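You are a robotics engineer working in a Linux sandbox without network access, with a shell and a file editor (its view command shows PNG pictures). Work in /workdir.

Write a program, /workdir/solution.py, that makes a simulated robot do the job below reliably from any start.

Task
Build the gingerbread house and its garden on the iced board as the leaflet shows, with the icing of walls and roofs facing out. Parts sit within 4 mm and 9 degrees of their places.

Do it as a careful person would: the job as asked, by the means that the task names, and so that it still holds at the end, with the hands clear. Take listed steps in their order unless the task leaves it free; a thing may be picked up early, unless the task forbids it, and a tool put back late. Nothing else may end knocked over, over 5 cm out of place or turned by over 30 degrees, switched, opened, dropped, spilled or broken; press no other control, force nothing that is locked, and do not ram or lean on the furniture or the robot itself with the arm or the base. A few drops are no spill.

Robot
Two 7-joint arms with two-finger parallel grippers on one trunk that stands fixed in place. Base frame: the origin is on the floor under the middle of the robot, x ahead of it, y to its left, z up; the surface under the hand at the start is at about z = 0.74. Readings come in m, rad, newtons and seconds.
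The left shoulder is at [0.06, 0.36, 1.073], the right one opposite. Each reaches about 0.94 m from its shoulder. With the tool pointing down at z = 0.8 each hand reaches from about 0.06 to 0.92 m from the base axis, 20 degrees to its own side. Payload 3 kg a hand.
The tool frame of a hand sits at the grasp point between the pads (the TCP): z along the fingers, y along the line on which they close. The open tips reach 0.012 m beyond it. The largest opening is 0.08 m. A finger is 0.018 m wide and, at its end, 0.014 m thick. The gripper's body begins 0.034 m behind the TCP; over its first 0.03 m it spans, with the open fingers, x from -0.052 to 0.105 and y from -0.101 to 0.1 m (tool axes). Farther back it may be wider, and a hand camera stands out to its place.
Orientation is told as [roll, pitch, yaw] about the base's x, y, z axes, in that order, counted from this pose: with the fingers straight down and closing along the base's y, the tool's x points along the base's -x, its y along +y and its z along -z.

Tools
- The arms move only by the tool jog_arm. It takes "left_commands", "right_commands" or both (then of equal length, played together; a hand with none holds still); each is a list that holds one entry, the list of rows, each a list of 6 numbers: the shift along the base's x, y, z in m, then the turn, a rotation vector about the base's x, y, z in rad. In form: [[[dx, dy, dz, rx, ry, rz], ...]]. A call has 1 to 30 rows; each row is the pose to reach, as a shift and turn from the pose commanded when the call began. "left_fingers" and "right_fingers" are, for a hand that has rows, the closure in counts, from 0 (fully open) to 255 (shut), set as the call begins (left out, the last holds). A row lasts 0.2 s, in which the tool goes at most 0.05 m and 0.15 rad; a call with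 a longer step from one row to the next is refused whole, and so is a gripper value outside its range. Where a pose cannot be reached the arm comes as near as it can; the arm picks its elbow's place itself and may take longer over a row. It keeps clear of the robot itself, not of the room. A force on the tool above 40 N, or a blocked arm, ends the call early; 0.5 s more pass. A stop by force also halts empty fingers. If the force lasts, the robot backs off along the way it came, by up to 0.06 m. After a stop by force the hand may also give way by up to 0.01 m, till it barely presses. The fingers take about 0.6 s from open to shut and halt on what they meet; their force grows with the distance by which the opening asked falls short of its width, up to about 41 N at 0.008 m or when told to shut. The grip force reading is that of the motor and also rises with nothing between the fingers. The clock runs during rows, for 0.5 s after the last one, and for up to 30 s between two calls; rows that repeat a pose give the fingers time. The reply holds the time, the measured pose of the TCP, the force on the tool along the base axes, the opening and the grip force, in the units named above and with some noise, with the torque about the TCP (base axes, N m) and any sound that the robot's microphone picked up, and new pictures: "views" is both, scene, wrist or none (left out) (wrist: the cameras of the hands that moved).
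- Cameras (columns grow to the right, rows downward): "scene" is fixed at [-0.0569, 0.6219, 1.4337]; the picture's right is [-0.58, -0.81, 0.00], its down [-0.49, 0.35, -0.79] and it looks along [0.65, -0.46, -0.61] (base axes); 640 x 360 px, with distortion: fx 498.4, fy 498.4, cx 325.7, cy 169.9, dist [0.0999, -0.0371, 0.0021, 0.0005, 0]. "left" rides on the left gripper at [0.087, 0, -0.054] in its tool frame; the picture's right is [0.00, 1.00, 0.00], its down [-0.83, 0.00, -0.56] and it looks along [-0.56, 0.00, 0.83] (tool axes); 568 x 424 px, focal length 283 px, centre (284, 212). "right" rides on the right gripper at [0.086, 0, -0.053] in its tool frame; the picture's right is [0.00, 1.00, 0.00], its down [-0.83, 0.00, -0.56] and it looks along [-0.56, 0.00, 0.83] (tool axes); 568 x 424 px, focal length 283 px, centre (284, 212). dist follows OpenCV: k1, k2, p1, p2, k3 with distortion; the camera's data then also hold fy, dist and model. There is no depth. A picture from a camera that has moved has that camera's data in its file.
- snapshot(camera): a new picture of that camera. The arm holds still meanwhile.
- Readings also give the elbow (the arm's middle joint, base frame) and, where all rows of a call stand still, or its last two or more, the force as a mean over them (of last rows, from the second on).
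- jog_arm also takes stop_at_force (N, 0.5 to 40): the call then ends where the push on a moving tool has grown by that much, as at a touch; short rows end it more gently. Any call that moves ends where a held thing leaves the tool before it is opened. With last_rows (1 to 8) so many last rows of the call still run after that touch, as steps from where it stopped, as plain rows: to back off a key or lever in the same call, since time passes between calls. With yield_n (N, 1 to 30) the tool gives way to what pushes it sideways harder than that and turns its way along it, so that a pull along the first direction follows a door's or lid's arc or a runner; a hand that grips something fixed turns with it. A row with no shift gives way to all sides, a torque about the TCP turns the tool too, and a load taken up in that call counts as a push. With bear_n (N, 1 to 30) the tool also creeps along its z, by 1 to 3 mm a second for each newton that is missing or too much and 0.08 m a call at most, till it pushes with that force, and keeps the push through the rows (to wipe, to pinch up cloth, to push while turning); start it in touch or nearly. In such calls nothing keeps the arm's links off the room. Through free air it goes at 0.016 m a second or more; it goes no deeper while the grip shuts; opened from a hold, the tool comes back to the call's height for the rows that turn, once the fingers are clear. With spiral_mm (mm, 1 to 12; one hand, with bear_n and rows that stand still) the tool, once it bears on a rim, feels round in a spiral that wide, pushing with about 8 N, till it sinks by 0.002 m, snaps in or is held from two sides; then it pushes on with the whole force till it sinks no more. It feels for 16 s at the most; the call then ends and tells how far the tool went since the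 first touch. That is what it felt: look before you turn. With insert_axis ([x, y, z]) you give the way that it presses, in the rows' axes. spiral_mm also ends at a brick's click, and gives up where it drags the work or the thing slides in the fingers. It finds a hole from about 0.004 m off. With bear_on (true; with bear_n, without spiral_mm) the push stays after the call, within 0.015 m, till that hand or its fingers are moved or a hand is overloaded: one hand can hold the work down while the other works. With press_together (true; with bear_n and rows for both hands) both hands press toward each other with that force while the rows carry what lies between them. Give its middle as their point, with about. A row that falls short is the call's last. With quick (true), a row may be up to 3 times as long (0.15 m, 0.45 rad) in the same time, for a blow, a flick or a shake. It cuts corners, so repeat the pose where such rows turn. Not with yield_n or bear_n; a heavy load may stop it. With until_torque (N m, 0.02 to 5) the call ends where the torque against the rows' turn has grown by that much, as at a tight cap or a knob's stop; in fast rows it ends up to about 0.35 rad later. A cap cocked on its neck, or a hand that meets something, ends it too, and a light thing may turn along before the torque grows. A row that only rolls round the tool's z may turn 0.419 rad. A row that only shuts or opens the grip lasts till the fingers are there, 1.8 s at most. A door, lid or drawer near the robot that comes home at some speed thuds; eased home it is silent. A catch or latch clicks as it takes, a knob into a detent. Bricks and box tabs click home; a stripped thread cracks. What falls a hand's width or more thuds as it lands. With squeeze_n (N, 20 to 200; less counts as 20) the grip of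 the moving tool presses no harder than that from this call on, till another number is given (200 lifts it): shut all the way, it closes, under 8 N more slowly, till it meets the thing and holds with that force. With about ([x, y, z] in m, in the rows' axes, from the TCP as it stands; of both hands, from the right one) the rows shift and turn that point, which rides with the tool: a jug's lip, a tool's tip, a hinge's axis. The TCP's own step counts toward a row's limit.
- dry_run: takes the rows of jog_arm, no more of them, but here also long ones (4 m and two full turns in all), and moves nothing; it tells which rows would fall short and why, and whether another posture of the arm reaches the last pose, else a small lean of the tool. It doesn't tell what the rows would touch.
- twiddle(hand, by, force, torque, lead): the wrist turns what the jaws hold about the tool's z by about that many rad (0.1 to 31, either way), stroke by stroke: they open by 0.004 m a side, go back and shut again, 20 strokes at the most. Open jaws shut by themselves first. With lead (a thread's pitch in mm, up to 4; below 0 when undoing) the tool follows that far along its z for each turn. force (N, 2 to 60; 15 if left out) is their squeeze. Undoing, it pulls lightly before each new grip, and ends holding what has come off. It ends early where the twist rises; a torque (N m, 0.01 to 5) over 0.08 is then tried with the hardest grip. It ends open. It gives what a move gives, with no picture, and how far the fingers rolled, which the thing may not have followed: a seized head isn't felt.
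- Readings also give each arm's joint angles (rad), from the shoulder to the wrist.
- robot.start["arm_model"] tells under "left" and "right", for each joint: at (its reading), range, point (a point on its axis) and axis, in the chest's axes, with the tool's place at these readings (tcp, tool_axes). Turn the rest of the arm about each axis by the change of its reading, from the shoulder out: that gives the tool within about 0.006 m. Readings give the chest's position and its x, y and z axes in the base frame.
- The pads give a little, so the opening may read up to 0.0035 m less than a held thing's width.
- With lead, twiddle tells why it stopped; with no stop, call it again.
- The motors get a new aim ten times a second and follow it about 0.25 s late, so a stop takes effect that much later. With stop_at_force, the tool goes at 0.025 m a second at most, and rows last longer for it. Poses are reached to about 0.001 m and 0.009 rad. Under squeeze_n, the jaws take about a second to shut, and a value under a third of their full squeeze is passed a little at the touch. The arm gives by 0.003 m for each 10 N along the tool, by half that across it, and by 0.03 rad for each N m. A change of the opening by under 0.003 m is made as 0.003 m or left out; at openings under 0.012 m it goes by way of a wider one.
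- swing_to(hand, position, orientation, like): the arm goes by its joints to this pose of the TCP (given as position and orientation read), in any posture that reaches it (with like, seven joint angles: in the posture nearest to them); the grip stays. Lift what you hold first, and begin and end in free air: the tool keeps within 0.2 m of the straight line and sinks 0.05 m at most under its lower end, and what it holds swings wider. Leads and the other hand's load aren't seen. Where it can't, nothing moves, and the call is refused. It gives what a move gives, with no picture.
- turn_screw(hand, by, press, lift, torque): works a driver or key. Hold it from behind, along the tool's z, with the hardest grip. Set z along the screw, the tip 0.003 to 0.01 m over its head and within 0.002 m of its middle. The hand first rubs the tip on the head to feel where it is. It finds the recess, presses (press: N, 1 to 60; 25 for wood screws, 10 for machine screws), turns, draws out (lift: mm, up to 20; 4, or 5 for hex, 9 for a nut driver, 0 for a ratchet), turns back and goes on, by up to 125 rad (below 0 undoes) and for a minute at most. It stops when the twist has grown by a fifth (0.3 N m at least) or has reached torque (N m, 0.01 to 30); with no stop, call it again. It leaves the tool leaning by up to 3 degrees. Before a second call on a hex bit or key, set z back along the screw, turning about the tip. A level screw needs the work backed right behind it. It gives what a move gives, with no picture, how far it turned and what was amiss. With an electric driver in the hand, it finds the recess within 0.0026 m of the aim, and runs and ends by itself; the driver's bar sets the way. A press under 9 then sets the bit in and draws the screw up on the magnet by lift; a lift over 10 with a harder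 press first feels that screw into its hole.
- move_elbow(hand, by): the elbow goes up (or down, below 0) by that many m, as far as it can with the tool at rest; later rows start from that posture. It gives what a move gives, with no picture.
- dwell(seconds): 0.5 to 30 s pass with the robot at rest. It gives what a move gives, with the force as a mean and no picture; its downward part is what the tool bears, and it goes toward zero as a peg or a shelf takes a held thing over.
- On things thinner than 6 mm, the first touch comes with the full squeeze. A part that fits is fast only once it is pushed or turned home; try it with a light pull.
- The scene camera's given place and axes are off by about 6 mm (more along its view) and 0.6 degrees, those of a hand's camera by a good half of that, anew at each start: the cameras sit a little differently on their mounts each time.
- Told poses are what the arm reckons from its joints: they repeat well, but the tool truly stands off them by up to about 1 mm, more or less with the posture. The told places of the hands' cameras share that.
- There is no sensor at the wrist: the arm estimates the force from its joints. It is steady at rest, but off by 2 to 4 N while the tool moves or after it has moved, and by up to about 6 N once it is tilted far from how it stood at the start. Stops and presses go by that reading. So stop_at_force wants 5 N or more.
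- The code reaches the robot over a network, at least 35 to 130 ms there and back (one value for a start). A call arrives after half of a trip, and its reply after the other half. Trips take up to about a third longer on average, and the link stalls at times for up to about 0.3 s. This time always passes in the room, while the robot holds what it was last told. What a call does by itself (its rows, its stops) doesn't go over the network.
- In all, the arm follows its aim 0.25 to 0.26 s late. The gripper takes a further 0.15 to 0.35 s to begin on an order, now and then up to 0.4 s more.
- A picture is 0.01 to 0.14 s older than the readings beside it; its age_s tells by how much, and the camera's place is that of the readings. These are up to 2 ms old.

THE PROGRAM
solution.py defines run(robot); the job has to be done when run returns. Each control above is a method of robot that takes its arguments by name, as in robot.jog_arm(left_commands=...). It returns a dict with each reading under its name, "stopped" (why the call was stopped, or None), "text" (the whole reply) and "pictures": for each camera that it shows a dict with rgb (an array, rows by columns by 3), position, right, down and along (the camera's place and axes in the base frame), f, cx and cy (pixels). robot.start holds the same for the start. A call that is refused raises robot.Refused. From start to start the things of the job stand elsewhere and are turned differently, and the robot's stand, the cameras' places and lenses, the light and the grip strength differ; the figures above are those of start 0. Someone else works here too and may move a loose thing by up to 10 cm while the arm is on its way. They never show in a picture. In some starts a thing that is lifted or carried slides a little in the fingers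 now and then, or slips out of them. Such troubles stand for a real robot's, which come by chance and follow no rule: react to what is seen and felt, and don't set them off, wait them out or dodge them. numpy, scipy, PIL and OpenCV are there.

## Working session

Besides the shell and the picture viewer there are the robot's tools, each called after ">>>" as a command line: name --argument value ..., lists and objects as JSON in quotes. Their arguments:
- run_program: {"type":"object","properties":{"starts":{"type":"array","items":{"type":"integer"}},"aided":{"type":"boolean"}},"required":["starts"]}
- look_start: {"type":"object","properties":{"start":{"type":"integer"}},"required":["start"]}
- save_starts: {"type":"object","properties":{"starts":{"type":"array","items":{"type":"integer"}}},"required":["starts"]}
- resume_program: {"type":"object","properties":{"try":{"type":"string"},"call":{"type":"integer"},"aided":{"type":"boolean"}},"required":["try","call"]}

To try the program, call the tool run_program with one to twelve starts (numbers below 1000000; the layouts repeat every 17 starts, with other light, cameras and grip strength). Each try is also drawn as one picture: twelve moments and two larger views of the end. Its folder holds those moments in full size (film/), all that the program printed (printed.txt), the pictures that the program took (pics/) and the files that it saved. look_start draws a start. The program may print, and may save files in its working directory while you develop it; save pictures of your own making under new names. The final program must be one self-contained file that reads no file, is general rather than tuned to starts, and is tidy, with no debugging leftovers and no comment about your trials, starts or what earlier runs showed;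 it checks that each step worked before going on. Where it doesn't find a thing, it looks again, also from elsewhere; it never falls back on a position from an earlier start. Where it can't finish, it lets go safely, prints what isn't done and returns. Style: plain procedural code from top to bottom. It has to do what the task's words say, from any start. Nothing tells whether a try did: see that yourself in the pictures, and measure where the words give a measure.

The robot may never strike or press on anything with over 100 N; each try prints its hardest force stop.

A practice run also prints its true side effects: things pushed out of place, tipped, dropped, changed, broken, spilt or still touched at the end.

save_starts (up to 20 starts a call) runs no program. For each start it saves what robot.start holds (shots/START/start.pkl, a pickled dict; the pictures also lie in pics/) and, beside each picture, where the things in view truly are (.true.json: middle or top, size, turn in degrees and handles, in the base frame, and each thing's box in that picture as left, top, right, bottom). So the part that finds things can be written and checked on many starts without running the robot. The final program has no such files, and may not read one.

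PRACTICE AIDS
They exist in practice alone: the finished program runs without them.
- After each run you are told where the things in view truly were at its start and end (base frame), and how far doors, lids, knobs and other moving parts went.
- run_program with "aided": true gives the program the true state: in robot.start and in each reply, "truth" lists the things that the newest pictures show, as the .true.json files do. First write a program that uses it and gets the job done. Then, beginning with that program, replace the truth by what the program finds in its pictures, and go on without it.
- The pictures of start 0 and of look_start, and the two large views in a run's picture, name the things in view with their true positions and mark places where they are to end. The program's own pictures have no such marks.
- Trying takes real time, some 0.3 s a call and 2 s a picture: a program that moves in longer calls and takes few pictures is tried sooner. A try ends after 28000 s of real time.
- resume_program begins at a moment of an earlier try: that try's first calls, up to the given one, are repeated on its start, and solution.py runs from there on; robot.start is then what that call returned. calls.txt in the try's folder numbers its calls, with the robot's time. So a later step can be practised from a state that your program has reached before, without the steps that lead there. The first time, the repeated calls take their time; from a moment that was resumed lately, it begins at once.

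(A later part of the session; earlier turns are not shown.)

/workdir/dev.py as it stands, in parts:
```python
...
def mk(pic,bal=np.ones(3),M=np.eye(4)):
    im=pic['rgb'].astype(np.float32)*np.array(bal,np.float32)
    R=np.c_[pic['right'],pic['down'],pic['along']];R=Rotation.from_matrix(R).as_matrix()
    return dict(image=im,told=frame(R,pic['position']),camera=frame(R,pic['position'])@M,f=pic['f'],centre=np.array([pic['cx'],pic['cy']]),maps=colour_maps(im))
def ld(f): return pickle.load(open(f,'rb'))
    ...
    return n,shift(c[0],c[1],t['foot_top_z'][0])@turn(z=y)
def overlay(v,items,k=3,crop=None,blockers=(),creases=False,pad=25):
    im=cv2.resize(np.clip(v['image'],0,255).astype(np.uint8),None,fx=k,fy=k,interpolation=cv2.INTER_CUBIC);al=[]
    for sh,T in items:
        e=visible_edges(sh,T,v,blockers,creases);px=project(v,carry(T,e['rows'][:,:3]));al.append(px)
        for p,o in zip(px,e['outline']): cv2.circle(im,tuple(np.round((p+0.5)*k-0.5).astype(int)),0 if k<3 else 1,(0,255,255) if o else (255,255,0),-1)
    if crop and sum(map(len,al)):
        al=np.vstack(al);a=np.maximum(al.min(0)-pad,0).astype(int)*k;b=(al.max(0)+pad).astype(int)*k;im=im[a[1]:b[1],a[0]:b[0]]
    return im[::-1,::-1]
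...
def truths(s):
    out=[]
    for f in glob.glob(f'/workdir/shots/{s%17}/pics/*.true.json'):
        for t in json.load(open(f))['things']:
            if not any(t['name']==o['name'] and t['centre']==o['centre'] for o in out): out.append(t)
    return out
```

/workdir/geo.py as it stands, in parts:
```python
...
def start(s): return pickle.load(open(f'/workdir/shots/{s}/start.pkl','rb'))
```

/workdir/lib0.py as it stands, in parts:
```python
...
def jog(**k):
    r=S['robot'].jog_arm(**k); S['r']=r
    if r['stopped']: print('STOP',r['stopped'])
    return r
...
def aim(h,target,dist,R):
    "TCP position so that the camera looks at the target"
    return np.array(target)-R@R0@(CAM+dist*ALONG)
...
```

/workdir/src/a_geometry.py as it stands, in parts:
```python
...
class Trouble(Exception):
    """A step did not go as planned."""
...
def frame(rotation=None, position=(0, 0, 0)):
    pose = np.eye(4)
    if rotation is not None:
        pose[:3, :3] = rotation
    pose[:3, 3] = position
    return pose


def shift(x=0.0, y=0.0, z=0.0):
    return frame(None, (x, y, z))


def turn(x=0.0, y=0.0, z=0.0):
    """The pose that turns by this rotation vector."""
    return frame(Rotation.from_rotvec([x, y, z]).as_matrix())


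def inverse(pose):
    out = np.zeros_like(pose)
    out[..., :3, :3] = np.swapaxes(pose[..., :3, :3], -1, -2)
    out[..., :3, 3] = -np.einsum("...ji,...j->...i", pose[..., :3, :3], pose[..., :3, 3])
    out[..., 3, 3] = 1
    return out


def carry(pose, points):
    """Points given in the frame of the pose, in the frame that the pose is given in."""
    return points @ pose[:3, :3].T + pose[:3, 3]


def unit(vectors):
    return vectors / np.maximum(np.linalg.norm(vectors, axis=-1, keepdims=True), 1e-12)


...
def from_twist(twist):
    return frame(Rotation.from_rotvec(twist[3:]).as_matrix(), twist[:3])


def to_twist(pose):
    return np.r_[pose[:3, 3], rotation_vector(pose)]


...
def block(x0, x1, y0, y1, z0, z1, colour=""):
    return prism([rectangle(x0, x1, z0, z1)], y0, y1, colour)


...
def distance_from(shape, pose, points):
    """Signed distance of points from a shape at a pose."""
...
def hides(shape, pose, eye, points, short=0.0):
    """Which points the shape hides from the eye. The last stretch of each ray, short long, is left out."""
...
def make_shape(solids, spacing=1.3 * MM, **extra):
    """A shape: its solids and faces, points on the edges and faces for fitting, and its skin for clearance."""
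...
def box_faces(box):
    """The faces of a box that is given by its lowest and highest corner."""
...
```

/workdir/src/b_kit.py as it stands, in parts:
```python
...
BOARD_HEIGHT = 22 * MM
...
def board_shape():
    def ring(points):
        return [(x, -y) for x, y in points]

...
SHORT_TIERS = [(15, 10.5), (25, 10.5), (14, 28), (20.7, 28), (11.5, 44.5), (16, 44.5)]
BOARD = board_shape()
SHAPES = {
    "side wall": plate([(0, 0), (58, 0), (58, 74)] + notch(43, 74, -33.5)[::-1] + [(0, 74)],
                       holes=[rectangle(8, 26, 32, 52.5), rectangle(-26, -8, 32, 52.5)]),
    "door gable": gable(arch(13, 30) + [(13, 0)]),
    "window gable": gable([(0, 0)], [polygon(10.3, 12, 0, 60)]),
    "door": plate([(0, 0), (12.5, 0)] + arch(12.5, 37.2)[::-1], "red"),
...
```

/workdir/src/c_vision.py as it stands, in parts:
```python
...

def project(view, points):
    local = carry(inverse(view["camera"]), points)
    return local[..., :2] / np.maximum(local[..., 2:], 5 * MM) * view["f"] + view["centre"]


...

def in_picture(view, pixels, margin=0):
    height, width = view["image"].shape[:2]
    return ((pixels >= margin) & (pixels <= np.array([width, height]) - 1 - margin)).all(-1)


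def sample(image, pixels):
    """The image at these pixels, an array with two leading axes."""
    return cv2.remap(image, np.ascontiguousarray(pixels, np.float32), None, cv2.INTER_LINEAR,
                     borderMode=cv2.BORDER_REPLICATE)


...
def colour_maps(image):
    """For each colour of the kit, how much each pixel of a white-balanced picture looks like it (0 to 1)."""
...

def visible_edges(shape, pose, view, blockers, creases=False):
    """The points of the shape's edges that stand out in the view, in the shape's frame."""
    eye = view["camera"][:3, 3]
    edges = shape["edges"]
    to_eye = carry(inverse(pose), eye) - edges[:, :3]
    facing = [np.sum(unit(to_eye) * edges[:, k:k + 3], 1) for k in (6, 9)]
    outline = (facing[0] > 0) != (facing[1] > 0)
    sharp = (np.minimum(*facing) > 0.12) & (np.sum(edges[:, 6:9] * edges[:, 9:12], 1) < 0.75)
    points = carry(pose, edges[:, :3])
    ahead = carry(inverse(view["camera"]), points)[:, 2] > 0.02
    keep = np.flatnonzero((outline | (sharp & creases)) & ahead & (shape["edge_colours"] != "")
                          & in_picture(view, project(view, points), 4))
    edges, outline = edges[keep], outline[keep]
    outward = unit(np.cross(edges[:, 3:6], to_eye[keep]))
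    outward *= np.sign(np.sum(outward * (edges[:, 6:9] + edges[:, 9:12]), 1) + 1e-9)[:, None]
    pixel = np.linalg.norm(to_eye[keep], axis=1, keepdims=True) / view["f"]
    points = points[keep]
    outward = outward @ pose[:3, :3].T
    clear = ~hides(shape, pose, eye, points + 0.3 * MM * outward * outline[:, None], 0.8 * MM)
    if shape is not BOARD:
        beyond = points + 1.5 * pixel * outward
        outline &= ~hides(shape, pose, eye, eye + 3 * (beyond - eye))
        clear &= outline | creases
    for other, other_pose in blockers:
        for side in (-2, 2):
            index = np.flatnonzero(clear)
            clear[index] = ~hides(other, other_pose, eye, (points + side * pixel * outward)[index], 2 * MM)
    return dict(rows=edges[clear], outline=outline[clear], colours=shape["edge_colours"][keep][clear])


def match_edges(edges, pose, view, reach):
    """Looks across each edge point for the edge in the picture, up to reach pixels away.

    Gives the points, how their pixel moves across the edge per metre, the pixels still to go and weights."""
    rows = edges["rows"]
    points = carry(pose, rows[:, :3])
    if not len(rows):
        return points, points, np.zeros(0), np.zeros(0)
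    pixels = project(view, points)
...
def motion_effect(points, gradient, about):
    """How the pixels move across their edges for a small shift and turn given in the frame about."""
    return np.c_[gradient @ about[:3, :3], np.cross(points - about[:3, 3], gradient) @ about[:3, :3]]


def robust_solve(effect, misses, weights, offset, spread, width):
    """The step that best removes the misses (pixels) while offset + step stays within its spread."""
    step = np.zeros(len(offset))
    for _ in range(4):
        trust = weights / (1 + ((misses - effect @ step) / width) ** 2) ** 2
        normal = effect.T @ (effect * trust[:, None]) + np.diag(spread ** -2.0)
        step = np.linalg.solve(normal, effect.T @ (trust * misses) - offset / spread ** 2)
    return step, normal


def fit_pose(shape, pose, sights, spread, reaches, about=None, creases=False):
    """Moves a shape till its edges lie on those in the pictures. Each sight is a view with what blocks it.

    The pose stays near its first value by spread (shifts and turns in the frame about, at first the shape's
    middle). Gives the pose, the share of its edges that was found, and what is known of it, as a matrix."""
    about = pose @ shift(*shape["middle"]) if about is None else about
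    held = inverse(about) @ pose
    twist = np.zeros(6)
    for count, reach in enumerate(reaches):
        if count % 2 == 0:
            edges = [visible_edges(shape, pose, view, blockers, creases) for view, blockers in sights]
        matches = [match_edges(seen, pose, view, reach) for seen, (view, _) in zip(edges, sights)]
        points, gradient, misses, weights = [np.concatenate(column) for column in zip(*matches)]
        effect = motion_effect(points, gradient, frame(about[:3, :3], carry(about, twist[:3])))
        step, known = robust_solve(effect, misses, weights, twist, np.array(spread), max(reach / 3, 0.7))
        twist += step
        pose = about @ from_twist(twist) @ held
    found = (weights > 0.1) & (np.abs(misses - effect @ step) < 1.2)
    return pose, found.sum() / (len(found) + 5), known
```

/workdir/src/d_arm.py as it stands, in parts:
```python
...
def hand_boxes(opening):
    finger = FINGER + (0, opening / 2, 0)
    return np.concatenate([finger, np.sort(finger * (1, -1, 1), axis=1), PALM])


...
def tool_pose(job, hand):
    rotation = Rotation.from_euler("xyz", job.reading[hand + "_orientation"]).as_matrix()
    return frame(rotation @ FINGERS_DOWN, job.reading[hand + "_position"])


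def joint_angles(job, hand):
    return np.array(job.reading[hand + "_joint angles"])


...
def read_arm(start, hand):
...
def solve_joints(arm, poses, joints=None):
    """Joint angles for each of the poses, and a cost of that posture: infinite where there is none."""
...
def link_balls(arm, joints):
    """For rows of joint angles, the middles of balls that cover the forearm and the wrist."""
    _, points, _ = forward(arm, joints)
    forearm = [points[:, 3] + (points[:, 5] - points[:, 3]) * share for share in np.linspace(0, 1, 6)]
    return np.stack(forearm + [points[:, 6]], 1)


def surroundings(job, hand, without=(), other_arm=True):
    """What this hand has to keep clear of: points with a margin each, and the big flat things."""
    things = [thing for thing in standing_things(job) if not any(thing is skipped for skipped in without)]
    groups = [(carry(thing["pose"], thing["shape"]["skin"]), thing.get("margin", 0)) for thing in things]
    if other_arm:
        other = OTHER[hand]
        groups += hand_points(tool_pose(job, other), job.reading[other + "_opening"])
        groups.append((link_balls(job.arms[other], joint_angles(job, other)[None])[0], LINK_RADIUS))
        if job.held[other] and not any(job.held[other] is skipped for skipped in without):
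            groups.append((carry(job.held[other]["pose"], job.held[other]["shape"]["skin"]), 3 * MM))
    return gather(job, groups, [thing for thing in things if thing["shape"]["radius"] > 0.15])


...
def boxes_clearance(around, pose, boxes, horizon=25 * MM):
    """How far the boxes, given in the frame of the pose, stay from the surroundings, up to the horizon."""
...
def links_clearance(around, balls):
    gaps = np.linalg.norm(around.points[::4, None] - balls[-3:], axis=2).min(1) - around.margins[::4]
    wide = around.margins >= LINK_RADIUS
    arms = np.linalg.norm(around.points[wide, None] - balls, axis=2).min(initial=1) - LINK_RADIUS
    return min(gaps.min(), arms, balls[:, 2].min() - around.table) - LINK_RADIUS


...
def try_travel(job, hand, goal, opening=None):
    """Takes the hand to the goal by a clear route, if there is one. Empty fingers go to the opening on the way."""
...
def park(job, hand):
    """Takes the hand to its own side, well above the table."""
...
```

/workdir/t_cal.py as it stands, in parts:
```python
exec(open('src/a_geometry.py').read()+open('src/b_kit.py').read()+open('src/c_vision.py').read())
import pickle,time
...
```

```bash
cd /workdir; python - <<'E'
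s=open('src/c_vision.py').read()
a=s.index("def visible_edges");b=s.index("def match_edges")
s=s[:a]+'''def make_view(picture, balance=(1, 1, 1), mount=np.eye(4)):
    """A picture with its camera. The mount is how the camera truly sits against its told place."""
    image = picture["rgb"]
    centre = np.array([picture["cx"], picture["cy"]])
    if "dist" in picture:
        lens = np.array([[picture["f"], 0, centre[0]], [0, picture["fy"], centre[1]], [0, 0, 1]])
        image = cv2.undistort(image, lens, np.array(picture["dist"], float))
    image = image.astype(np.float32) * np.array(balance, np.float32)
    axes = Rotation.from_matrix(np.c_[picture["right"], picture["down"], picture["along"]]).as_matrix()
    told = frame(axes, picture["position"])
    return dict(picture=picture, image=image, maps=colour_maps(image), size=np.array(image.shape[1::-1]),
                told=told, camera=told @ mount, f=picture["f"], centre=centre)


def cut_at_lens(ring):
    """The piece of a polygon, given in a camera's frame, that lies ahead of the camera."""
    ahead = ring[:, 2] - 5 * MM
    kept = []
    for i in range(len(ring)):
        if ahead[i - 1] * ahead[i] < 0:
            kept.append(ring[i - 1] + (ring[i] - ring[i - 1]) * ahead[i - 1] / (ahead[i - 1] - ahead[i]))
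        if ahead[i] >= 0:
            kept.append(ring[i])
    return np.array(kept).reshape(-1, 3)


def with_known(view, things):
    """The view with a drawing of what is known to be in it: for each pixel, the depth and the colour."""
    depth = np.full(view["size"][::-1], 9, np.float32)
    known = np.zeros(depth.shape, np.uint8)
    for faces, pose in things:
        to_camera = inverse(view["camera"]) @ pose
        eye = inverse(to_camera)[:3, 3]
        for rings, normal, colour in faces:
            offset = normal @ (rings[0][0] - eye)
            if offset > -1e-5:
                continue
            rings = [carry(to_camera, ring) for ring in rings]
            rings = [ring if ring[:, 2].min() > 5 * MM else cut_at_lens(ring) for ring in rings]
            if not len(rings[0]):
                continue
            rings = [ring[:, :2] / ring[:, 2:] * view["f"] + view["centre"] for ring in rings if len(ring)]
            low = np.maximum(rings[0].min(0), 0).astype(int)
            high = np.minimum(rings[0].max(0) + 2, view["size"]).astype(int)
            if (high <= low).any():
                continue
            mask = np.zeros((high - low)[::-1], np.uint8)
            cv2.fillPoly(mask, [np.rint((ring - low) * 8).astype(np.int32) for ring in rings], 1, shift=3)
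            facing = to_camera[:3, :3] @ normal / offset
            us, vs = [(np.arange(low[k], high[k]) - view["centre"][k]) / view["f"] for k in (0, 1)]
            here = 1 / np.maximum(facing[0] * us + facing[1] * vs[:, None] + facing[2], 0.1)
            patch = np.s_[low[1]:high[1], low[0]:high[0]]
            nearer = (mask > 0) & (here < depth[patch])
            depth[patch][nearer], known[patch][nearer] = here[nearer], COLOURS.index(colour)
    return dict(view, depth=cv2.erode(depth, np.ones((3, 3), np.uint8)), known=known, gains={})


def pixel_index(view, points):
    """Row and column of each point's pixel, and whether it is in the picture with nothing known before it."""
    local = (points - view["camera"][:3, 3].astype(points.dtype)) @ view["camera"][:3, :3].astype(points.dtype)
    scale = view["f"] / np.maximum(local[..., 2], 5 * MM)
    columns, rows = [(local[..., k] * scale + float(view["centre"][k] + 0.5)).astype(np.int32) for k in (0, 1)]
    inside = (columns > 2) & (columns < view["size"][0] - 3) & (rows > 2) & (rows < view["size"][1] - 3)
    index = rows * inside, columns * inside
    return index, inside & (local[..., 2] > 0.02) & (local[..., 2] < view["depth"][index] + 4 * MM)


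def explained(view, colour):
    """The pixels where a known thing accounts for this colour."""
    mask = np.isin(view["known"], [COLOURS.index(colour), COLOURS.index("any")])
    return cv2.dilate(mask.astype(np.uint8), np.ones((5, 5), np.uint8))


def visible_edges(shape, pose, view, creases=False):
    """The points of the shape's edges that stand out in the view, in the shape's frame."""
    eye = view["camera"][:3, 3]
    edges = shape["edges"]
    to_eye = carry(inverse(pose), eye) - edges[:, :3]
    facing = [np.sum(unit(to_eye) * edges[:, k:k + 3], 1) for k in (6, 9)]
    outline = (facing[0] > 0) != (facing[1] > 0)
    sharp = (np.minimum(*facing) > 0.12) & (np.sum(edges[:, 6:9] * edges[:, 9:12], 1) < 0.75)
    points = carry(pose, edges[:, :3])
    wanted = edges[:, 2] > -1e-6 if shape is BOARD else outline | (sharp & creases)
    keep = np.flatnonzero(wanted & pixel_index(view, points)[1])
    edges, outline, points, colours = edges[keep], outline[keep], points[keep], shape["edge_colours"][keep]
    if shape is BOARD:
        return dict(rows=edges, outline=outline | True, colours=colours, telling=outline | True)
    outward = unit(np.cross(edges[:, 3:6], to_eye[keep]))
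    outward *= np.sign(np.sum(outward * (edges[:, 6:9] + edges[:, 9:12]), 1) + 1e-9)[:, None]
    outward = outward @ pose[:3, :3].T
    beyond = points + 1.5 * outward * np.linalg.norm(to_eye[keep], axis=1, keepdims=True) / view["f"]
    clear = ~hides(shape, pose, eye, points + 0.3 * MM * outward * outline[:, None], 0.8 * MM)
    outline &= ~hides(shape, pose, eye, eye + 3 * (beyond - eye))
    clear &= outline | creases
    behind = np.array(COLOURS)[view["known"][pixel_index(view, beyond)[0]]]
    return dict(rows=edges[clear], outline=outline[clear], colours=colours[clear],
                telling=(outline & (behind != colours))[clear])


'''+s[b:]
a=s.index("def in_picture");b=s.index("def sample")
s=s[:a]+s[b:]
s=s.replace("def project(view",'COLOURS = ["", "any", "white", "brown", "green", "red", "yellow"]\n\n\ndef project(view')
a=s.index("def fit_pose")
s=s[:a]+'''def fit_pose(shape, pose, views, spread, reaches, about=None, creases=False):
    """Moves a shape till its edges lie on those in the views. Gives the pose and the share of edges found.

    The pose stays near its first value by spread: shifts and turns in the frame about, or the shape's middle."""
    about = pose @ shift(*shape["middle"]) if about is None else about
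    held = inverse(about) @ pose
    twist = np.zeros(6)
    for count, reach in enumerate(reaches):
        if count % 2 == 0:
            edges = [visible_edges(shape, pose, view, creases) for view in views]
        matches = [match_edges(seen, pose, view, reach) for seen, view in zip(edges, views)]
        points, gradient, misses, weights = [np.concatenate(column) for column in zip(*matches)]
        effect = motion_effect(points, gradient, frame(about[:3, :3], carry(about, twist[:3])))
        step = robust_solve(effect, misses, weights, twist, np.array(spread), max(reach / 3, 0.7))
        twist += step
        pose = about @ from_twist(twist) @ held
    telling = np.concatenate([seen["telling"] for seen in edges])
    found = (weights > 0.05) & (np.abs(misses - effect @ step) < 1.2)
    return pose, (found & telling).sum() / (telling.sum() + 5)


'''
s=s.replace("    return step, normal\n","    return step\n")
open('src/c_vision.py','w').write(s)
E
cat > src/e_board.py <<'E'
# ---------------------------------------------------------------------------------------------------
# Looking: where to hold a camera, where the board is, and how the cameras sit on the hands
# ---------------------------------------------------------------------------------------------------

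def standing_things(job):
    loose = [part for part in job.parts if part["pose"] is not None and not any(part is p for p in job.held.values())]
    return job.fixtures + loose


def hand_faces(job, hand):
    boxes = hand_boxes(job.reading[hand + "_opening"]) + np.array([[-1], [1]]) * (1.5 * MM, 0, 1.5 * MM)
    return [face for box in boxes for face in box_faces(box)], tool_pose(job, hand)


def take_view(job, hand):
    """A new picture from the hand's camera, once the arm is at rest."""
    jog(job, hand, job.aim[hand][None], views="wrist")
    view = make_view(job.reading["pictures"][hand], job.balance[hand], job.mount[hand])
    return dict(view, hand=hand, hands=[hand_faces(job, each) for each in HANDS])


def in_scene(job, view, without=()):
    """The view with the hands and all known things drawn in, but for those left out."""
    things = standing_things(job) + [part for part in job.held.values() if part]
    return with_known(view, view["hands"] + [(thing["shape"]["faces"], thing["pose"]) for thing in things
                                             if not any(thing is skipped for skipped in without)])


def cameras_around(target, distances):
    """Camera poses that look at the target, with the heading, dip, roll and distance of each."""
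    grid = np.meshgrid(np.arange(-180, 180, 15) * DEG, np.array([20, 30, 42, 55, 70, 85]) * DEG,
                       np.array([0, -40, 40, -90, 90, 180]) * DEG, distances)
    heading, dip, roll, distance = [values.ravel() for values in grid]
    cameras = np.tile(np.eye(4), (len(roll), 1, 1))
    cameras[:, :3, :3] = Rotation.from_euler("ZYZ", np.c_[heading, dip + 90 * DEG, roll + 90 * DEG]).as_matrix()
    cameras[:, :3, 3] = target - cameras[:, :3, 2] * distance[:, None]
    return SimpleNamespace(poses=cameras, along=cameras[:, :3, 2], heading=heading, dip=dip, roll=roll, distance=distance)


def hidden_share(job, camera, points, things):
    view = dict(camera=camera, f=200.0, centre=np.array([80.0, 80.0]), size=np.array([160, 160]))
    return 1 - pixel_index(with_known(view, things), points)[1].mean()


def aim_camera(job, hand, cameras, cost, points=None, blockers=(), keep_off=()):
    """Takes the hand to the least costly of the camera poses that it can reach, and that shows the points."""
    tools = cameras.poses @ inverse(job.lens[hand] @ job.mount[hand])
    joints, strain = solve_joints(job.arms[hand], tools)
    effort = np.abs(joints - joint_angles(job, hand)).max(1)
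    cost = cost + 0.5 * strain + 0.12 * effort + 0.6 * np.maximum(tools[:, 2, 2] + 0.75, 0)
    around, boxes = surroundings(job, hand), hand_boxes(FULL_OPENING)
    balls = link_balls(job.arms[hand], joints)
    choices = []
    for k in np.argsort(cost)[:np.isfinite(cost).sum()]:
        if len(choices) >= 40 or (len(choices) >= 4 and cost[k] > min(choices)[0]):
            break
        if all(min(boxes_clearance(zone, tools[k], boxes), links_clearance(zone, balls[k])) > 20 * MM
               for zone in (around, *keep_off)):
            hidden = 0 if points is None else hidden_share(job, cameras.poses[k], points, blockers)
            choices.append((cost[k] + 3 * hidden, k))
    return any(try_travel(job, hand, tools[k], FULL_OPENING) for _, k in sorted(choices)[:8])


def look_at(job, hand, target, heading, dip, distance):
    """A view of the target from about that direction and distance, or None if the hand can get nowhere near."""
    cameras = cameras_around(target, distance * np.array([0.85, 1, 1.2, 1.45]))
    along = np.array([np.cos(heading) * np.cos(dip), np.sin(heading) * np.cos(dip), -np.sin(dip)])
    cost = 3 * np.linalg.norm(cameras.along - along, axis=1) + 2 * np.abs(np.log(cameras.distance / distance))
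    return take_view(job, hand) if aim_camera(job, hand, cameras, cost) else None


def spot_board(views, height):
    """The board's rough pose, from the dark lines of its slots and rim, and how well they match (0 to 1)."""
    def dark_lines(gray):
        lines = cv2.morphologyEx(gray, cv2.MORPH_CLOSE, np.ones((7, 7), np.uint8)) - gray
        return cv2.GaussianBlur(np.minimum(lines, 0.6), (0, 0), 1.5), cv2.GaussianBlur(gray, (0, 0), 1.5)

    cell = 2.5 * MM
    ground = np.stack(np.meshgrid(np.arange(0.15, 1.15, cell), np.arange(-0.7, 0.7, cell), height), -1)[:, :, 0]
    maps = []
    for view in views:
        gray = np.log(cv2.GaussianBlur(view["image"].min(2), (0, 0), 0.6) + 20)
        maps.append(dark_lines(sample(gray, project(view, ground))))
    patch = np.stack(np.meshgrid(np.arange(-60, 61) * cell, np.arange(-70, 71) * cell, 0), -1)[:, :, 0]
    best = (-1, None)
    for yaw in np.arange(-180, 180, 6) * DEG:
        local = carry(turn(z=-yaw), patch)
        icing = distance_from(BOARD, np.eye(4), local - (0, 0, 2 * MM)) < 0
        rim = (np.abs(local[..., :2]) < BOARD["box"][1, :2] + 2 * MM).all(-1)
        model = dark_lines(np.where(icing, 1.2, np.where(rim, 0, 0.7)).astype(np.float32))
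        scores = [sum(cv2.matchTemplate(seen, part, cv2.TM_CCOEFF_NORMED) for seen, part in zip(both, model)) / 2
                  for both in maps]
        score = np.sum([cv2.dilate(np.clip(each, 0, 1), np.ones((5, 5), np.uint8)) ** 3 for each in scores], 0)
        row, column = np.unravel_index(cv2.GaussianBlur(score, (0, 0), 1.5).argmax(), score.shape)
        if score[row, column] > best[0]:
            best = (score[row, column], shift(*ground[row + 70, column + 60]) @ turn(z=yaw))
    return best[1], min(best[0] ** (1 / 3), 1)


def white_balance(views, board):
    """Gains for red, green and blue that make the board's icing white."""
    icing = carry(board, BOARD["surface"][BOARD["surface"][:, 2] > -1e-6, :3])
    colours = []
    for view in views:
        index, seen = pixel_index(with_known(view, view["hands"]), icing)
        colours.append(view["picture"]["rgb"][index][seen])
    colours = np.vstack(colours).astype(float) + 1
    colours = colours[(colours.max(1) < 250) & (colours[:, 1] >= np.percentile(colours[:, 1], 25))]
    return np.median(colours[:, 1:2] / colours, 0) if len(colours) else np.ones(3)


def calibrate(job, views, board):
    """Fits the board's pose and both cameras' mounts to the views. Gives the pose and the share of edges found."""
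    mounts = {hand: np.eye(4) for hand in HANDS}
    sags = [np.eye(4) for _ in views]
    views = [with_known(view, view["hands"]) for view in views]
    spread = np.concatenate([np.repeat(pair, 3) for pair in
                             [(0.05, 0.05)] + [(6 * MM, 0.01)] * 2 + [(0.5 * MM, 0.001)] * len(views)])
    spread[3:5] = 0.001
    for reach in (16, 16, 12, 12, 8, 5, 3, 2.5, 2.5, 2.5):
        rows = []
        for k, view in enumerate(views):
            view["camera"] = view["told"] @ sags[k] @ mounts[view["hand"]]
            points, gradient, misses, weights = match_edges(visible_edges(BOARD, board, view), board, view, reach)
            effect = np.zeros((len(points), 3 + len(views), 6))
            effect[:, 0] = motion_effect(points, gradient, board)
            effect[:, 1 + HANDS.index(view["hand"])] = effect[:, 3 + k] = -motion_effect(points, gradient, view["camera"])
            rows.append((effect.reshape(len(points), len(spread)), misses, weights))
        effect, misses, weights = [np.concatenate(column) for column in zip(*rows)]
        offset = np.concatenate([to_twist(pose) for pose in [np.eye(4), *mounts.values(), *sags]])
        offset[3:5] = board[2, 1], -board[2, 0]
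        steps = [from_twist(step) for step in robust_solve(effect, misses, weights, offset, spread, reach / 4).reshape(-1, 6)]
        board = board @ steps[0]
        mounts = {hand: mounts[hand] @ step for hand, step in zip(HANDS, steps[1:])}
        sags = [sag @ step for sag, step in zip(sags, steps[3:])]
    share = np.mean((weights > 0.2) & (np.abs(misses) < 1)) if len(misses) else 0
    if share > 0.5:
        job.mount = mounts
    return board, share


def find_board(job):
    """Finds the board and calibrates the hand cameras on it. Meanwhile the hands keep well above the table."""
    views = [make_view(picture) for picture in job.robot.start["pictures"].values()]
    table = job.table
    job.table = table + UNSEEN_HEIGHT
    for attempt in range(4):
        board, likeness = spot_board(views, table + BOARD_HEIGHT)
        if likeness > 0.45 or attempt:
            job.fixtures = [dict(shape=LEAFLET, pose=board @ LEAFLET_BOUND, margin=10 * MM)]
            close = []
            for hand in HANDS:
                for ahead, heading, dip, distance in ((0, 0, 55, 0.33), (0, -50, 45, 0.3), (-0.03, -90, 62, 0.28),
                                                      (-0.03, 0, 85, 0.27), (-0.02, 35, 50, 0.27)):
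                    target = board[:3, 3] + (ahead, 0, 0)
                    close.append(look_at(job, hand, target, SIDE[hand] * heading * DEG, dip * DEG, distance))
                park(job, hand)
            close = [view for view in close if view]
            if len(close) > 5:
                board = spot_board(close, table + BOARD_HEIGHT)[0]
                job.balance = {hand: white_balance([v for v in close if v["hand"] == hand], board) for hand in HANDS}
                close = [dict(view, **make_view(view["picture"], job.balance[view["hand"]])) for view in close]
                board, share = calibrate(job, close, board)
                if share > 0.5:
                    job.board = dict(shape=BOARD, pose=board)
                    job.fixtures.append(job.board)
                    job.table = board[2, 3] - BOARD_HEIGHT
                    return [dict(view, camera=view["told"] @ job.mount[view["hand"]]) for view in close]
        wide = [look_at(job, hand, np.array([0.6, SIDE[hand] * (0.15 + 0.1 * attempt), table]), 0, 60 * DEG, 0.45)
                for hand in HANDS]
        views = [view for view in wide if view] or views
    raise Trouble("the board was not found")


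def steadied(job, view, without=()):
    """The view in its scene, with the camera's place corrected by the board's edges."""
    board = job.board["pose"]
    seen = in_scene(job, view, [job.board])
    fitted, share = fit_pose(BOARD, board, [seen], [0.25 * MM] * 3 + [0.0004] * 3, (5, 3, 2, 2), view["camera"])
    correction = board @ inverse(fitted) if share > 0.3 else np.eye(4)
    hands = [(faces, correction @ pose if hand == view["hand"] else pose) for hand, (faces, pose) in zip(HANDS, view["hands"])]
    return in_scene(job, dict(view, camera=correction @ view["camera"], hands=hands, correction=correction), without)


E
python - <<'E'
s=open('/workdir/src/b_kit.py').read()
s=s.replace('''BOARD = board_shape()
''','''BOARD = board_shape()
LEAFLET = make_shape([block(-210, 210, 0, 3, 0, 297, "any")], 3 * MM)
LEAFLET_LEAN = turn(z=-90 * DEG) @ turn(x=-30 * DEG)
LEAFLET_BOUND = shift(0.13, 0, -BOARD_HEIGHT) @ LEAFLET_LEAN    # the leaflet stands no nearer to the board than this
UNSEEN_HEIGHT = 0.11                                            # nothing else on the table is taller than this
''')
open('/workdir/src/b_kit.py','w').write(s)
s=open('/workdir/dev.py').read()
a=s.index("def mk(");b=s.index("def ld(")
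s=s[:a]+"def mk(pic,bal=np.ones(3),M=np.eye(4)): return with_known(make_view(pic,bal,M),[])\n"+s[b:]
s=s.replace("visible_edges(sh,T,v,blockers,creases)","visible_edges(sh,T,v,creases)").replace("blockers=(),","")
open('/workdir/dev.py','w').write(s)
E
cat > t7.py <<'E'
exec(open('dev.py').read())
for s in range(17):
    st=ld(f'shots/{s}/start.pkl');t0=time.time()
    B,q=spot_board([make_view(p) for p in st['pictures'].values()],0.762)
    g=[t for t in truths(s) if 'door gable' in t['name']][0]['centre']
    print(s,round(q,2),(to_twist(B)-[g[0]-.135,g[1]-.245,.762,0,0,0])[[0,1,5]],round(time.time()-t0,1))
E
python t7.py
```

```text
0 0.89 [-0.002 -0.003  0.   ] 1.5
1 0.84 [-0.005 -0.     0.   ] 1.4
2 0.71 [ 0.003 -0.008  0.   ] 1.4
3 0.88 [-0.002 -0.005  0.   ] 1.4
4 0.82 [-0.002 -0.     0.   ] 1.5
5 0.87 [-0.007 -0.     0.   ] 1.5
6 0.84 [-0.005 -0.003  0.   ] 1.5
7 0.77 [-0.002  0.005  0.   ] 1.5
8 0.79 [-0.002 -0.003  0.   ] 1.4
9 0.8 [-0.005  0.005  0.   ] 1.4
10 0.89 [ 0. -0.  0.] 1.3
11 0.78 [-0.002 -0.     0.   ] 1.4
12 0.9 [-0.005 -0.     0.   ] 1.4
13 0.86 [-0.002 -0.     0.   ] 1.4
14 0.89 [ 0.003 -0.005  0.   ] 1.4
15 0.82 [-0.007  0.007  0.   ] 1.4
16 0.71 [-0.002 -0.     0.   ] 1.4
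```

```bash
cd /workdir; cat > build.py <<'E'
import glob,sys
s=''.join(open(f).read().rstrip('\n')+'\n\n\n' for f in sorted(glob.glob('/workdir/src/*.py'))).rstrip('\n')+'\n'
for t in sys.argv[1:]: s+='\n\n'+open(t).read()
compile(s,'solution.py','exec');open('/workdir/solution.py','w').write(s);print(len(s.splitlines()),'lines')
E
cat > src/z_main.py <<'E'
def new_job(robot):
    start = robot.start
    job = SimpleNamespace(robot=robot, reading=start, table=0.74, board=None, fixtures=[], parts=[],
                          held=dict.fromkeys(HANDS), in_hand={}, random=np.random.default_rng(1),
                          arms={hand: read_arm(start, hand) for hand in HANDS},
                          mount=dict.fromkeys(HANDS, np.eye(4)), balance=dict.fromkeys(HANDS, (1, 1, 1)))
    job.aim = {hand: tool_pose(job, hand) for hand in HANDS}
    job.lens = {hand: inverse(job.aim[hand]) @ make_view(start["pictures"][hand])["told"] for hand in HANDS}
    return job
E
cat > tail_survey.py <<'E'
import pickle,time
def slim(v): return {k:x for k,x in v.items() if k not in('image','maps')}
def run(robot):
    job=new_job(robot)
    t0=time.process_time()
    close=find_board(job)
    print('board',(to_twist(job.board['pose'])*1000).round(1),[(to_twist(job.mount[h])*1000).round(1) for h in HANDS],job.balance,time.process_time()-t0)
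    table=job.table;job.table+=UNSEEN_HEIGHT;views=[]
    for hand in HANDS:
        s=SIDE[hand]
        for ahead,out,heading,dip,distance in ((0.04,0.33,0,45,0.38),(-0.08,0.36,0,80,0.33),(0.05,0.38,75,48,0.35),(0.17,0.33,10,80,0.3),(0.07,0.33,-75,48,0.36)):
            v=look_at(job,hand,np.array([job.board['pose'][0,3]+ahead,job.board['pose'][1,3]+s*out,table+0.02]),s*heading*DEG,dip*DEG,distance)
            views.append(v)
            if v: print(hand,v['camera'][:3,3].round(2),v['camera'][:3,2].round(2),joint_angles(job,hand),solve_joints(job.arms[hand],job.aim[hand][None])[0].round(2))
        park(job,hand)
    job.table=table
    pickle.dump(dict(close=[slim(v) for v in close],views=[slim(v) for v in views if v],board=job.board['pose'],mount=job.mount,balance=job.balance,lens=job.lens,arms=job.arms,reading={k:v for k,v in job.reading.items() if k!='pictures'}),open('survey.pkl','wb'))
E
python build.py tail_survey.py
```

```text
1092 lines
```

>>> run_program --starts '[9]'

```text
start 9: the program ran to its end; ended at 121 s after 70 calls; force stops 0; side effects: none; picture: runs/011_start9/film.png
truly, at the start (base frame, m): gingerbread side wall middle [0.78, 0.445, 0.781], turned -90.0 degrees; gingerbread side wall middle [0.78, -0.045, 0.781], turned -90.0 degrees; gingerbread door gable middle [0.855, 0.445, 0.796], turned -90.0 degrees; gingerbread window gable middle [0.855, -0.045, 0.796], turned -90.0 degrees; gingerbread roof middle [0.616, 0.45, 0.75], turned 138.0 degrees; gingerbread roof middle [0.605, -0.059, 0.75], turned -53.0 degrees; gingerbread ridge middle [0.71, 0.445, 0.763], turned -90.0 degrees; gingerbread chimney middle [0.612, 0.594, 0.76], turned 60.0 degrees; gingerbread door middle [0.64, -0.21, 0.769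], turned -90.0 degrees; tall fir foot middle [0.78, 0.585, 0.788], turned -90.0 degrees; tall fir tip middle [0.855, 0.585, 0.79], turned -90.0 degrees; short fir foot middle [0.78, -0.185, 0.776], turned -90.0 degrees; short fir tip middle [0.855, -0.185, 0.777], turned -90.0 degrees; gingerbread fence middle [0.71, -0.02, 0.764], turned -90.0 degrees; gingerbread fence middle [0.71, -0.13, 0.764], turned -90.0 degrees; gumdrop middle [0.632, 0.671, 0.752], turned -58.0 degrees
truly, at the end (base frame, m): gingerbread side wall middle [0.78, 0.445, 0.781], turned -90.0 degrees; gingerbread side wall middle [0.78, -0.045, 0.781], turned -90.0 degrees; gingerbread door gable middle [0.855, 0.445, 0.796], turned -90.0 degrees; gingerbread window gable middle [0.855, -0.045, 0.796], turned -90.0 degrees; gingerbread roof middle [0.616, 0.45, 0.75], turned 138.0 degrees; gingerbread roof middle [0.605, -0.059, 0.75], turned -53.0 degrees; gingerbread ridge middle [0.71, 0.445, 0.763], turned -90.0 degrees; gingerbread chimney middle [0.612, 0.594, 0.76], turned 60.0 degrees; gingerbread door middle [0.64, -0.21, 0.769], turned -90.0 degrees; tall fir foot middle [0.78, 0.585, 0.788], turned -90.0 degrees; tall fir tip middle [0.855, 0.585, 0.79], turned -90.0 degrees; short fir foot middle [0.78, -0.185, 0.776], turned -90.0 degrees; short fir tip middle [0.855, -0.185, 0.777], turned -90.0 degrees; gingerbread fence middle [0.71, -0.02, 0.764], turned -90.0 degrees; gingerbread fence middle [0.71, -0.13, 0.764], turned -90.0 degrees; gumdrop middle [0.632, 0.671, 0.752], turned -58.0 degrees
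board [ 7.199e+02  1.999e+02  7.612e+02  5.000e-01  1.000e-01 -2.700e+00] [array([ 1.4,  2.2, -3.9,  2.7, -1.2,  2. ]), array([ 0.9, -1. ,  2.5, -2.6,  3.5, -6.9])] {'left': array([1.00501256, 1.        , 1.01234568]), 'right': array([0.94578313, 1.        , 1.05      ])} 10.494634651
left [0.48 0.53 1.01] [ 0.74 -0.   -0.67] [ 0.18   0.026 -0.504  2.372  0.18   0.524 -0.466] [[-0.34  0.02  0.02  2.37  0.16  0.52 -0.45]]
left [0.61 0.56 1.09] [ 0.09 -0.   -1.  ] [ 0.251  0.501 -0.494  1.641 -0.22   1.351 -0.822] [[-0.12  0.45 -0.05  1.63 -0.41  1.4  -0.7 ]]
left [0.7  0.33 0.99] [ 0.2   0.72 -0.67] [ 0.445  0.86  -0.621  1.241  0.019  1.408  0.71 ] [[ 0.07  0.77 -0.05  1.23 -0.38  1.46  0.91]]
left [0.87 0.52 1.06] [ 0.08  0.04 -1.  ] [-0.175  0.986 -0.34   0.949  0.937  1.201  1.381] [[-0.4   0.96  0.09  0.97  0.56  1.09  1.48]]
left [0.72 0.79 1.  ] [ 0.19 -0.72 -0.67] [-0.407  0.88  -0.183  1.009  0.387  1.346 -1.936] [[-0.53  0.87  0.03  1.02  0.22  1.32 -1.88]]
right [ 0.48 -0.13  1.01] [ 0.74 -0.   -0.67] [ 0.236  0.068  0.195  2.297 -0.202  0.569  0.599] [[ 0.25  0.07  0.18  2.29 -0.2   0.57  0.6 ]]
right [ 0.61 -0.16  1.09] [ 0.09  0.   -1.  ] [0.031 0.457 0.143 1.618 0.375 1.407 0.73 ] [[0.15 0.45 0.   1.62 0.43 1.42 0.7 ]]
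right [0.72 0.01 1.05] [ 0.15 -0.55 -0.82] [ 0.433  0.679 -0.038  1.269  0.014  1.194  1.717] [[ 0.44  0.68 -0.04  1.27  0.02  1.2   1.71]]
right [ 0.8  -0.08  1.04] [ 0.3  -0.17 -0.94] [0.14  0.922 0.129 0.993 0.29  1.087 1.255] [[ 0.24  0.92 -0.05  0.98  0.45  1.12  1.2 ]]
right [ 0.72 -0.39  1.  ] [ 0.19  0.72 -0.67] [-0.284  0.894  0.414  1.056  0.112  1.513 -0.756] [[-0.13  0.86  0.14  1.04  0.3   1.54 -0.84]]
```

```bash
cd /workdir; cat runs/011_start9/printed.txt | head -40
```

```text
board [ 7.199e+02  1.999e+02  7.612e+02  5.000e-01  1.000e-01 -2.700e+00] [array([ 1.4,  2.2, -3.9,  2.7, -1.2,  2. ]), array([ 0.9, -1. ,  2.5, -2.6,  3.5, -6.9])] {'left': array([1.00501256, 1.        , 1.01234568]), 'right': array([0.94578313, 1.        , 1.05      ])} 10.494634651
left [0.48 0.53 1.01] [ 0.74 -0.   -0.67] [ 0.18   0.026 -0.504  2.372  0.18   0.524 -0.466] [[-0.34  0.02  0.02  2.37  0.16  0.52 -0.45]]
left [0.61 0.56 1.09] [ 0.09 -0.   -1.  ] [ 0.251  0.501 -0.494  1.641 -0.22   1.351 -0.822] [[-0.12  0.45 -0.05  1.63 -0.41  1.4  -0.7 ]]
left [0.7  0.33 0.99] [ 0.2   0.72 -0.67] [ 0.445  0.86  -0.621  1.241  0.019  1.408  0.71 ] [[ 0.07  0.77 -0.05  1.23 -0.38  1.46  0.91]]
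left [0.87 0.52 1.06] [ 0.08  0.04 -1.  ] [-0.175  0.986 -0.34   0.949  0.937  1.201  1.381] [[-0.4   0.96  0.09  0.97  0.56  1.09  1.48]]
left [0.72 0.79 1.  ] [ 0.19 -0.72 -0.67] [-0.407  0.88  -0.183  1.009  0.387  1.346 -1.936] [[-0.53  0.87  0.03  1.02  0.22  1.32 -1.88]]
right [ 0.48 -0.13  1.01] [ 0.74 -0.   -0.67] [ 0.236  0.068  0.195  2.297 -0.202  0.569  0.599] [[ 0.25  0.07  0.18  2.29 -0.2   0.57  0.6 ]]
right [ 0.61 -0.16  1.09] [ 0.09  0.   -1.  ] [0.031 0.457 0.143 1.618 0.375 1.407 0.73 ] [[0.15 0.45 0.   1.62 0.43 1.42 0.7 ]]
right [0.72 0.01 1.05] [ 0.15 -0.55 -0.82] [ 0.433  0.679 -0.038  1.269  0.014  1.194  1.717] [[ 0.44  0.68 -0.04  1.27  0.02  1.2   1.71]]
right [ 0.8  -0.08  1.04] [ 0.3  -0.17 -0.94] [0.14  0.922 0.129 0.993 0.29  1.087 1.255] [[ 0.24  0.92 -0.05  0.98  0.45  1.12  1.2 ]]
right [ 0.72 -0.39  1.  ] [ 0.19  0.72 -0.67] [-0.284  0.894  0.414  1.056  0.112  1.513 -0.756] [[-0.13  0.86  0.14  1.04  0.3   1.54 -0.84]]
```

```bash
cd /workdir; sed -i '/if v: print/d' tail_survey.py; sed -i "s/^    print('board'.*/    print('board',(to_twist(job.board['pose'])*1000).round(1).tolist())/" tail_survey.py; python build.py tail_survey.py
```

```text
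1091 lines
```

>>> run_program --starts '[0,3,7,14]'

```text
start 0: the program ran to its end; ended at 109 s after 69 calls; force stops 0; side effects: none; picture: runs/012_start0/film.png
truly, at the start (base frame, m): gingerbread side wall middle [0.68, 0.295, 0.781], turned -90.0 degrees; gingerbread side wall middle [0.68, -0.195, 0.781], turned -90.0 degrees; gingerbread door gable middle [0.755, 0.295, 0.796], turned -90.0 degrees; gingerbread window gable middle [0.755, -0.195, 0.796], turned -90.0 degrees; gingerbread roof middle [0.545, 0.358, 0.75], turned -3.0 degrees; gingerbread roof middle [0.493, -0.23, 0.75], turned -70.0 degrees; gingerbread ridge middle [0.61, 0.295, 0.763], turned -90.0 degrees; gingerbread chimney middle [0.848, 0.258, 0.76], turned -26.0 degrees; gingerbread door middle [0.54, -0.36, 0.769], turned -90.0 degrees; tall fir foot middle [0.68, 0.435, 0.788], turned -90.0 degrees; tall fir tip middle [0.755, 0.435, 0.79], turned -90.0 degrees; short fir foot middle [0.68, -0.335, 0.776], turned -90.0 degrees; short fir tip middle [0.755, -0.335, 0.777], turned -90.0 degrees; gingerbread fence middle [0.61, -0.17, 0.764], turned -90.0 degrees; gingerbread fence middle [0.61, -0.28, 0.764], turned -90.0 degrees; gumdrop middle [0.731, 0.493, 0.752], turned 5.0 degrees
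truly, at the end (base frame, m): gingerbread side wall middle [0.68, 0.295, 0.781], turned -90.0 degrees; gingerbread side wall middle [0.68, -0.195, 0.781], turned -90.0 degrees; gingerbread door gable middle [0.755, 0.295, 0.796], turned -90.0 degrees; gingerbread window gable middle [0.755, -0.195, 0.796], turned -90.0 degrees; gingerbread roof middle [0.545, 0.358, 0.75], turned -3.0 degrees; gingerbread roof middle [0.493, -0.23, 0.75], turned -70.0 degrees; gingerbread ridge middle [0.61, 0.295, 0.763], turned -90.0 degrees; gingerbread chimney middle [0.848, 0.258, 0.76], turned -26.0 degrees; gingerbread door middle [0.54, -0.36, 0.769], turned -90.0 degrees; tall fir foot middle [0.68, 0.435, 0.788], turned -90.0 degrees; tall fir tip middle [0.755, 0.435, 0.79], turned -90.0 degrees; short fir foot middle [0.68, -0.335, 0.776], turned -90.0 degrees; short fir tip middle [0.755, -0.335, 0.777], turned -90.0 degrees; gingerbread fence middle [0.61, -0.17, 0.764], turned -90.0 degrees; gingerbread fence middle [0.61, -0.28, 0.764], turned -90.0 degrees; gumdrop middle [0.731, 0.493, 0.752], turned 5.0 degrees
board [618.4, 50.3, 760.9, -1.1, -0.4, 3.0]

start 3: the program ran to its end; ended at 119 s after 71 calls; force stops 0; side effects: none; picture: runs/012_start3/film.png
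truly, at the start (base frame, m): gingerbread side wall middle [0.78, 0.245, 0.781], turned -90.0 degrees; gingerbread side wall middle [0.78, -0.245, 0.781], turned -90.0 degrees; gingerbread door gable middle [0.855, 0.245, 0.796], turned -90.0 degrees; gingerbread window gable middle [0.855, -0.245, 0.796], turned -90.0 degrees; gingerbread roof middle [0.579, 0.333, 0.75], turned 1.0 degrees; gingerbread roof middle [0.649, -0.55, 0.75], turned 121.0 degrees; gingerbread ridge middle [0.71, 0.245, 0.763], turned -90.0 degrees; gingerbread chimney middle [0.917, 0.288, 0.76], turned 94.0 degrees; gingerbread door middle [0.64, -0.41, 0.769], turned -90.0 degrees; tall fir foot middle [0.78, 0.385, 0.788], turned -90.0 degrees; tall fir tip middle [0.855, 0.385, 0.79], turned -90.0 degrees; short fir foot middle [0.78, -0.385, 0.776], turned -90.0 degrees; short fir tip middle [0.855, -0.385, 0.777], turned -90.0 degrees; gingerbread fence middle [0.71, -0.22, 0.764], turned -90.0 degrees; gingerbread fence middle [0.71, -0.33, 0.764], turned -90.0 degrees; gumdrop middle [0.687, 0.438, 0.752], turned 65.0 degrees
truly, at the end (base frame, m): gingerbread side wall middle [0.78, 0.245, 0.781], turned -90.0 degrees; gingerbread side wall middle [0.78, -0.245, 0.781], turned -90.0 degrees; gingerbread door gable middle [0.855, 0.245, 0.796], turned -90.0 degrees; gingerbread window gable middle [0.855, -0.245, 0.796], turned -90.0 degrees; gingerbread roof middle [0.579, 0.333, 0.75], turned 1.0 degrees; gingerbread roof middle [0.649, -0.55, 0.75], turned 121.0 degrees; gingerbread ridge middle [0.71, 0.245, 0.763], turned -90.0 degrees; gingerbread chimney middle [0.917, 0.288, 0.76], turned 94.0 degrees; gingerbread door middle [0.64, -0.41, 0.769], turned -90.0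 degrees; tall fir foot middle [0.78, 0.385, 0.788], turned -90.0 degrees; tall fir tip middle [0.855, 0.385, 0.79], turned -90.0 degrees; short fir foot middle [0.78, -0.385, 0.776], turned -90.0 degrees; short fir tip middle [0.855, -0.385, 0.777], turned -90.0 degrees; gingerbread fence middle [0.71, -0.22, 0.764], turned -90.0 degrees; gingerbread fence middle [0.71, -0.33, 0.764], turned -90.0 degrees; gumdrop middle [0.687, 0.438, 0.752], turned 65.0 degrees
board [719.2, -0.3, 761.4, 0.1, -1.3, -2.0]

start 7: the program ran to its end; ended at 120 s after 70 calls; force stops 0; side effects: none; picture: runs/012_start7/film.png
truly, at the start (base frame, m): gingerbread side wall middle [0.78, 0.345, 0.781], turned -90.0 degrees; gingerbread side wall middle [0.78, -0.145, 0.781], turned -90.0 degrees; gingerbread door gable middle [0.855, 0.345, 0.796], turned -90.0 degrees; gingerbread window gable middle [0.855, -0.145, 0.796], turned -90.0 degrees; gingerbread roof middle [0.617, 0.506, 0.75], turned 159.0 degrees; gingerbread roof middle [0.597, -0.177, 0.75], turned 124.0 degrees; gingerbread ridge middle [0.71, 0.345, 0.763], turned -90.0 degrees; gingerbread chimney middle [0.67, 0.283, 0.76], turned 76.0 degrees; gingerbread door middle [0.64, -0.31, 0.769], turned -90.0 degrees; tall fir foot middle [0.78, 0.485, 0.788], turned -90.0 degrees; tall fir tip middle [0.855, 0.485, 0.79], turned -90.0 degrees; short fir foot middle [0.78, -0.285, 0.776], turned -90.0 degrees; short fir tip middle [0.855, -0.285, 0.777], turned -90.0 degrees; gingerbread fence middle [0.71, -0.12, 0.764], turned -90.0 degrees; gingerbread fence middle [0.71, -0.23, 0.764], turned -90.0 degrees; gumdrop middle [0.595, 0.311, 0.752], turned 82.0 degrees
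truly, at the end (base frame, m): gingerbread side wall middle [0.78, 0.345, 0.781], turned -90.0 degrees; gingerbread side wall middle [0.78, -0.145, 0.781], turned -90.0 degrees; gingerbread door gable middle [0.855, 0.345, 0.796], turned -90.0 degrees; gingerbread window gable middle [0.855, -0.145, 0.796], turned -90.0 degrees; gingerbread roof middle [0.617, 0.506, 0.75], turned 159.0 degrees; gingerbread roof middle [0.597, -0.177, 0.75], turned 124.0 degrees; gingerbread ridge middle [0.71, 0.345, 0.763], turned -90.0 degrees; gingerbread chimney middle [0.67, 0.283, 0.76], turned 76.0 degrees; gingerbread door middle [0.64, -0.31, 0.769], turned -90.0 degrees; tall fir foot middle [0.78, 0.485, 0.788], turned -90.0 degrees; tall fir tip middle [0.855, 0.485, 0.79], turned -90.0 degrees; short fir foot middle [0.78, -0.285, 0.776], turned -90.0 degrees; short fir tip middle [0.855, -0.285, 0.777], turned -90.0 degrees; gingerbread fence middle [0.71, -0.12, 0.764], turned -90.0 degrees; gingerbread fence middle [0.71, -0.23, 0.764], turned -90.0 degrees; gumdrop middle [0.595, 0.311, 0.752], turned 82.0 degrees
board [718.9, 99.8, 761.2, -0.3, -2.4, 3.6]

start 14: the program ran to its end; ended at 103 s after 69 calls; force stops 0; side effects: none; picture: runs/012_start14/film.png
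truly, at the start (base frame, m): gingerbread side wall middle [0.63, 0.395, 0.781], turned -90.0 degrees; gingerbread side wall middle [0.63, -0.095, 0.781], turned -90.0 degrees; gingerbread door gable middle [0.705, 0.395, 0.796], turned -90.0 degrees; gingerbread window gable middle [0.705, -0.095, 0.796], turned -90.0 degrees; gingerbread roof middle [0.507, 0.59, 0.75], turned -40.0 degrees; gingerbread roof middle [0.484, -0.091, 0.75], turned 14.0 degrees; gingerbread ridge middle [0.56, 0.395, 0.763], turned -90.0 degrees; gingerbread chimney middle [0.781, 0.375, 0.76], turned -131.0 degrees; gingerbread door middle [0.49, -0.26, 0.769], turned -90.0 degrees; tall fir foot middle [0.63, 0.535, 0.788], turned -90.0 degrees; tall fir tip middle [0.705, 0.535, 0.79], turned -90.0 degrees; short fir foot middle [0.63, -0.235, 0.776], turned -90.0 degrees; short fir tip middle [0.705, -0.235, 0.777], turned -90.0 degrees; gingerbread fence middle [0.56, -0.07, 0.764], turned -90.0 degrees; gingerbread fence middle [0.56, -0.18, 0.764], turned -90.0 degrees; gumdrop middle [0.459, 0.478, 0.752], turned 9.0 degrees
truly, at the end (base frame, m): gingerbread side wall middle [0.63, 0.395, 0.781], turned -90.0 degrees; gingerbread side wall middle [0.63, -0.095, 0.781], turned -90.0 degrees; gingerbread door gable middle [0.705, 0.395, 0.796], turned -90.0 degrees; gingerbread window gable middle [0.705, -0.095, 0.796], turned -90.0 degrees; gingerbread roof middle [0.507, 0.59, 0.75], turned -40.0 degrees; gingerbread roof middle [0.484, -0.091, 0.75], turned 14.0 degrees; gingerbread ridge middle [0.56, 0.395, 0.763], turned -90.0 degrees; gingerbread chimney middle [0.781, 0.375, 0.76], turned -131.0 degrees; gingerbread door middle [0.49, -0.26, 0.769], turned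 -90.0 degrees; tall fir foot middle [0.63, 0.535, 0.788], turned -90.0 degrees; tall fir tip middle [0.705, 0.535, 0.79], turned -90.0 degrees; short fir foot middle [0.63, -0.235, 0.776], turned -90.0 degrees; short fir tip middle [0.705, -0.235, 0.777], turned -90.0 degrees; gingerbread fence middle [0.56, -0.07, 0.764], turned -90.0 degrees; gingerbread fence middle [0.56, -0.18, 0.764], turned -90.0 degrees; gumdrop middle [0.459, 0.478, 0.752], turned 9.0 degrees
board [569.5, 149.5, 760.8, -0.6, -0.9, -3.1]
```

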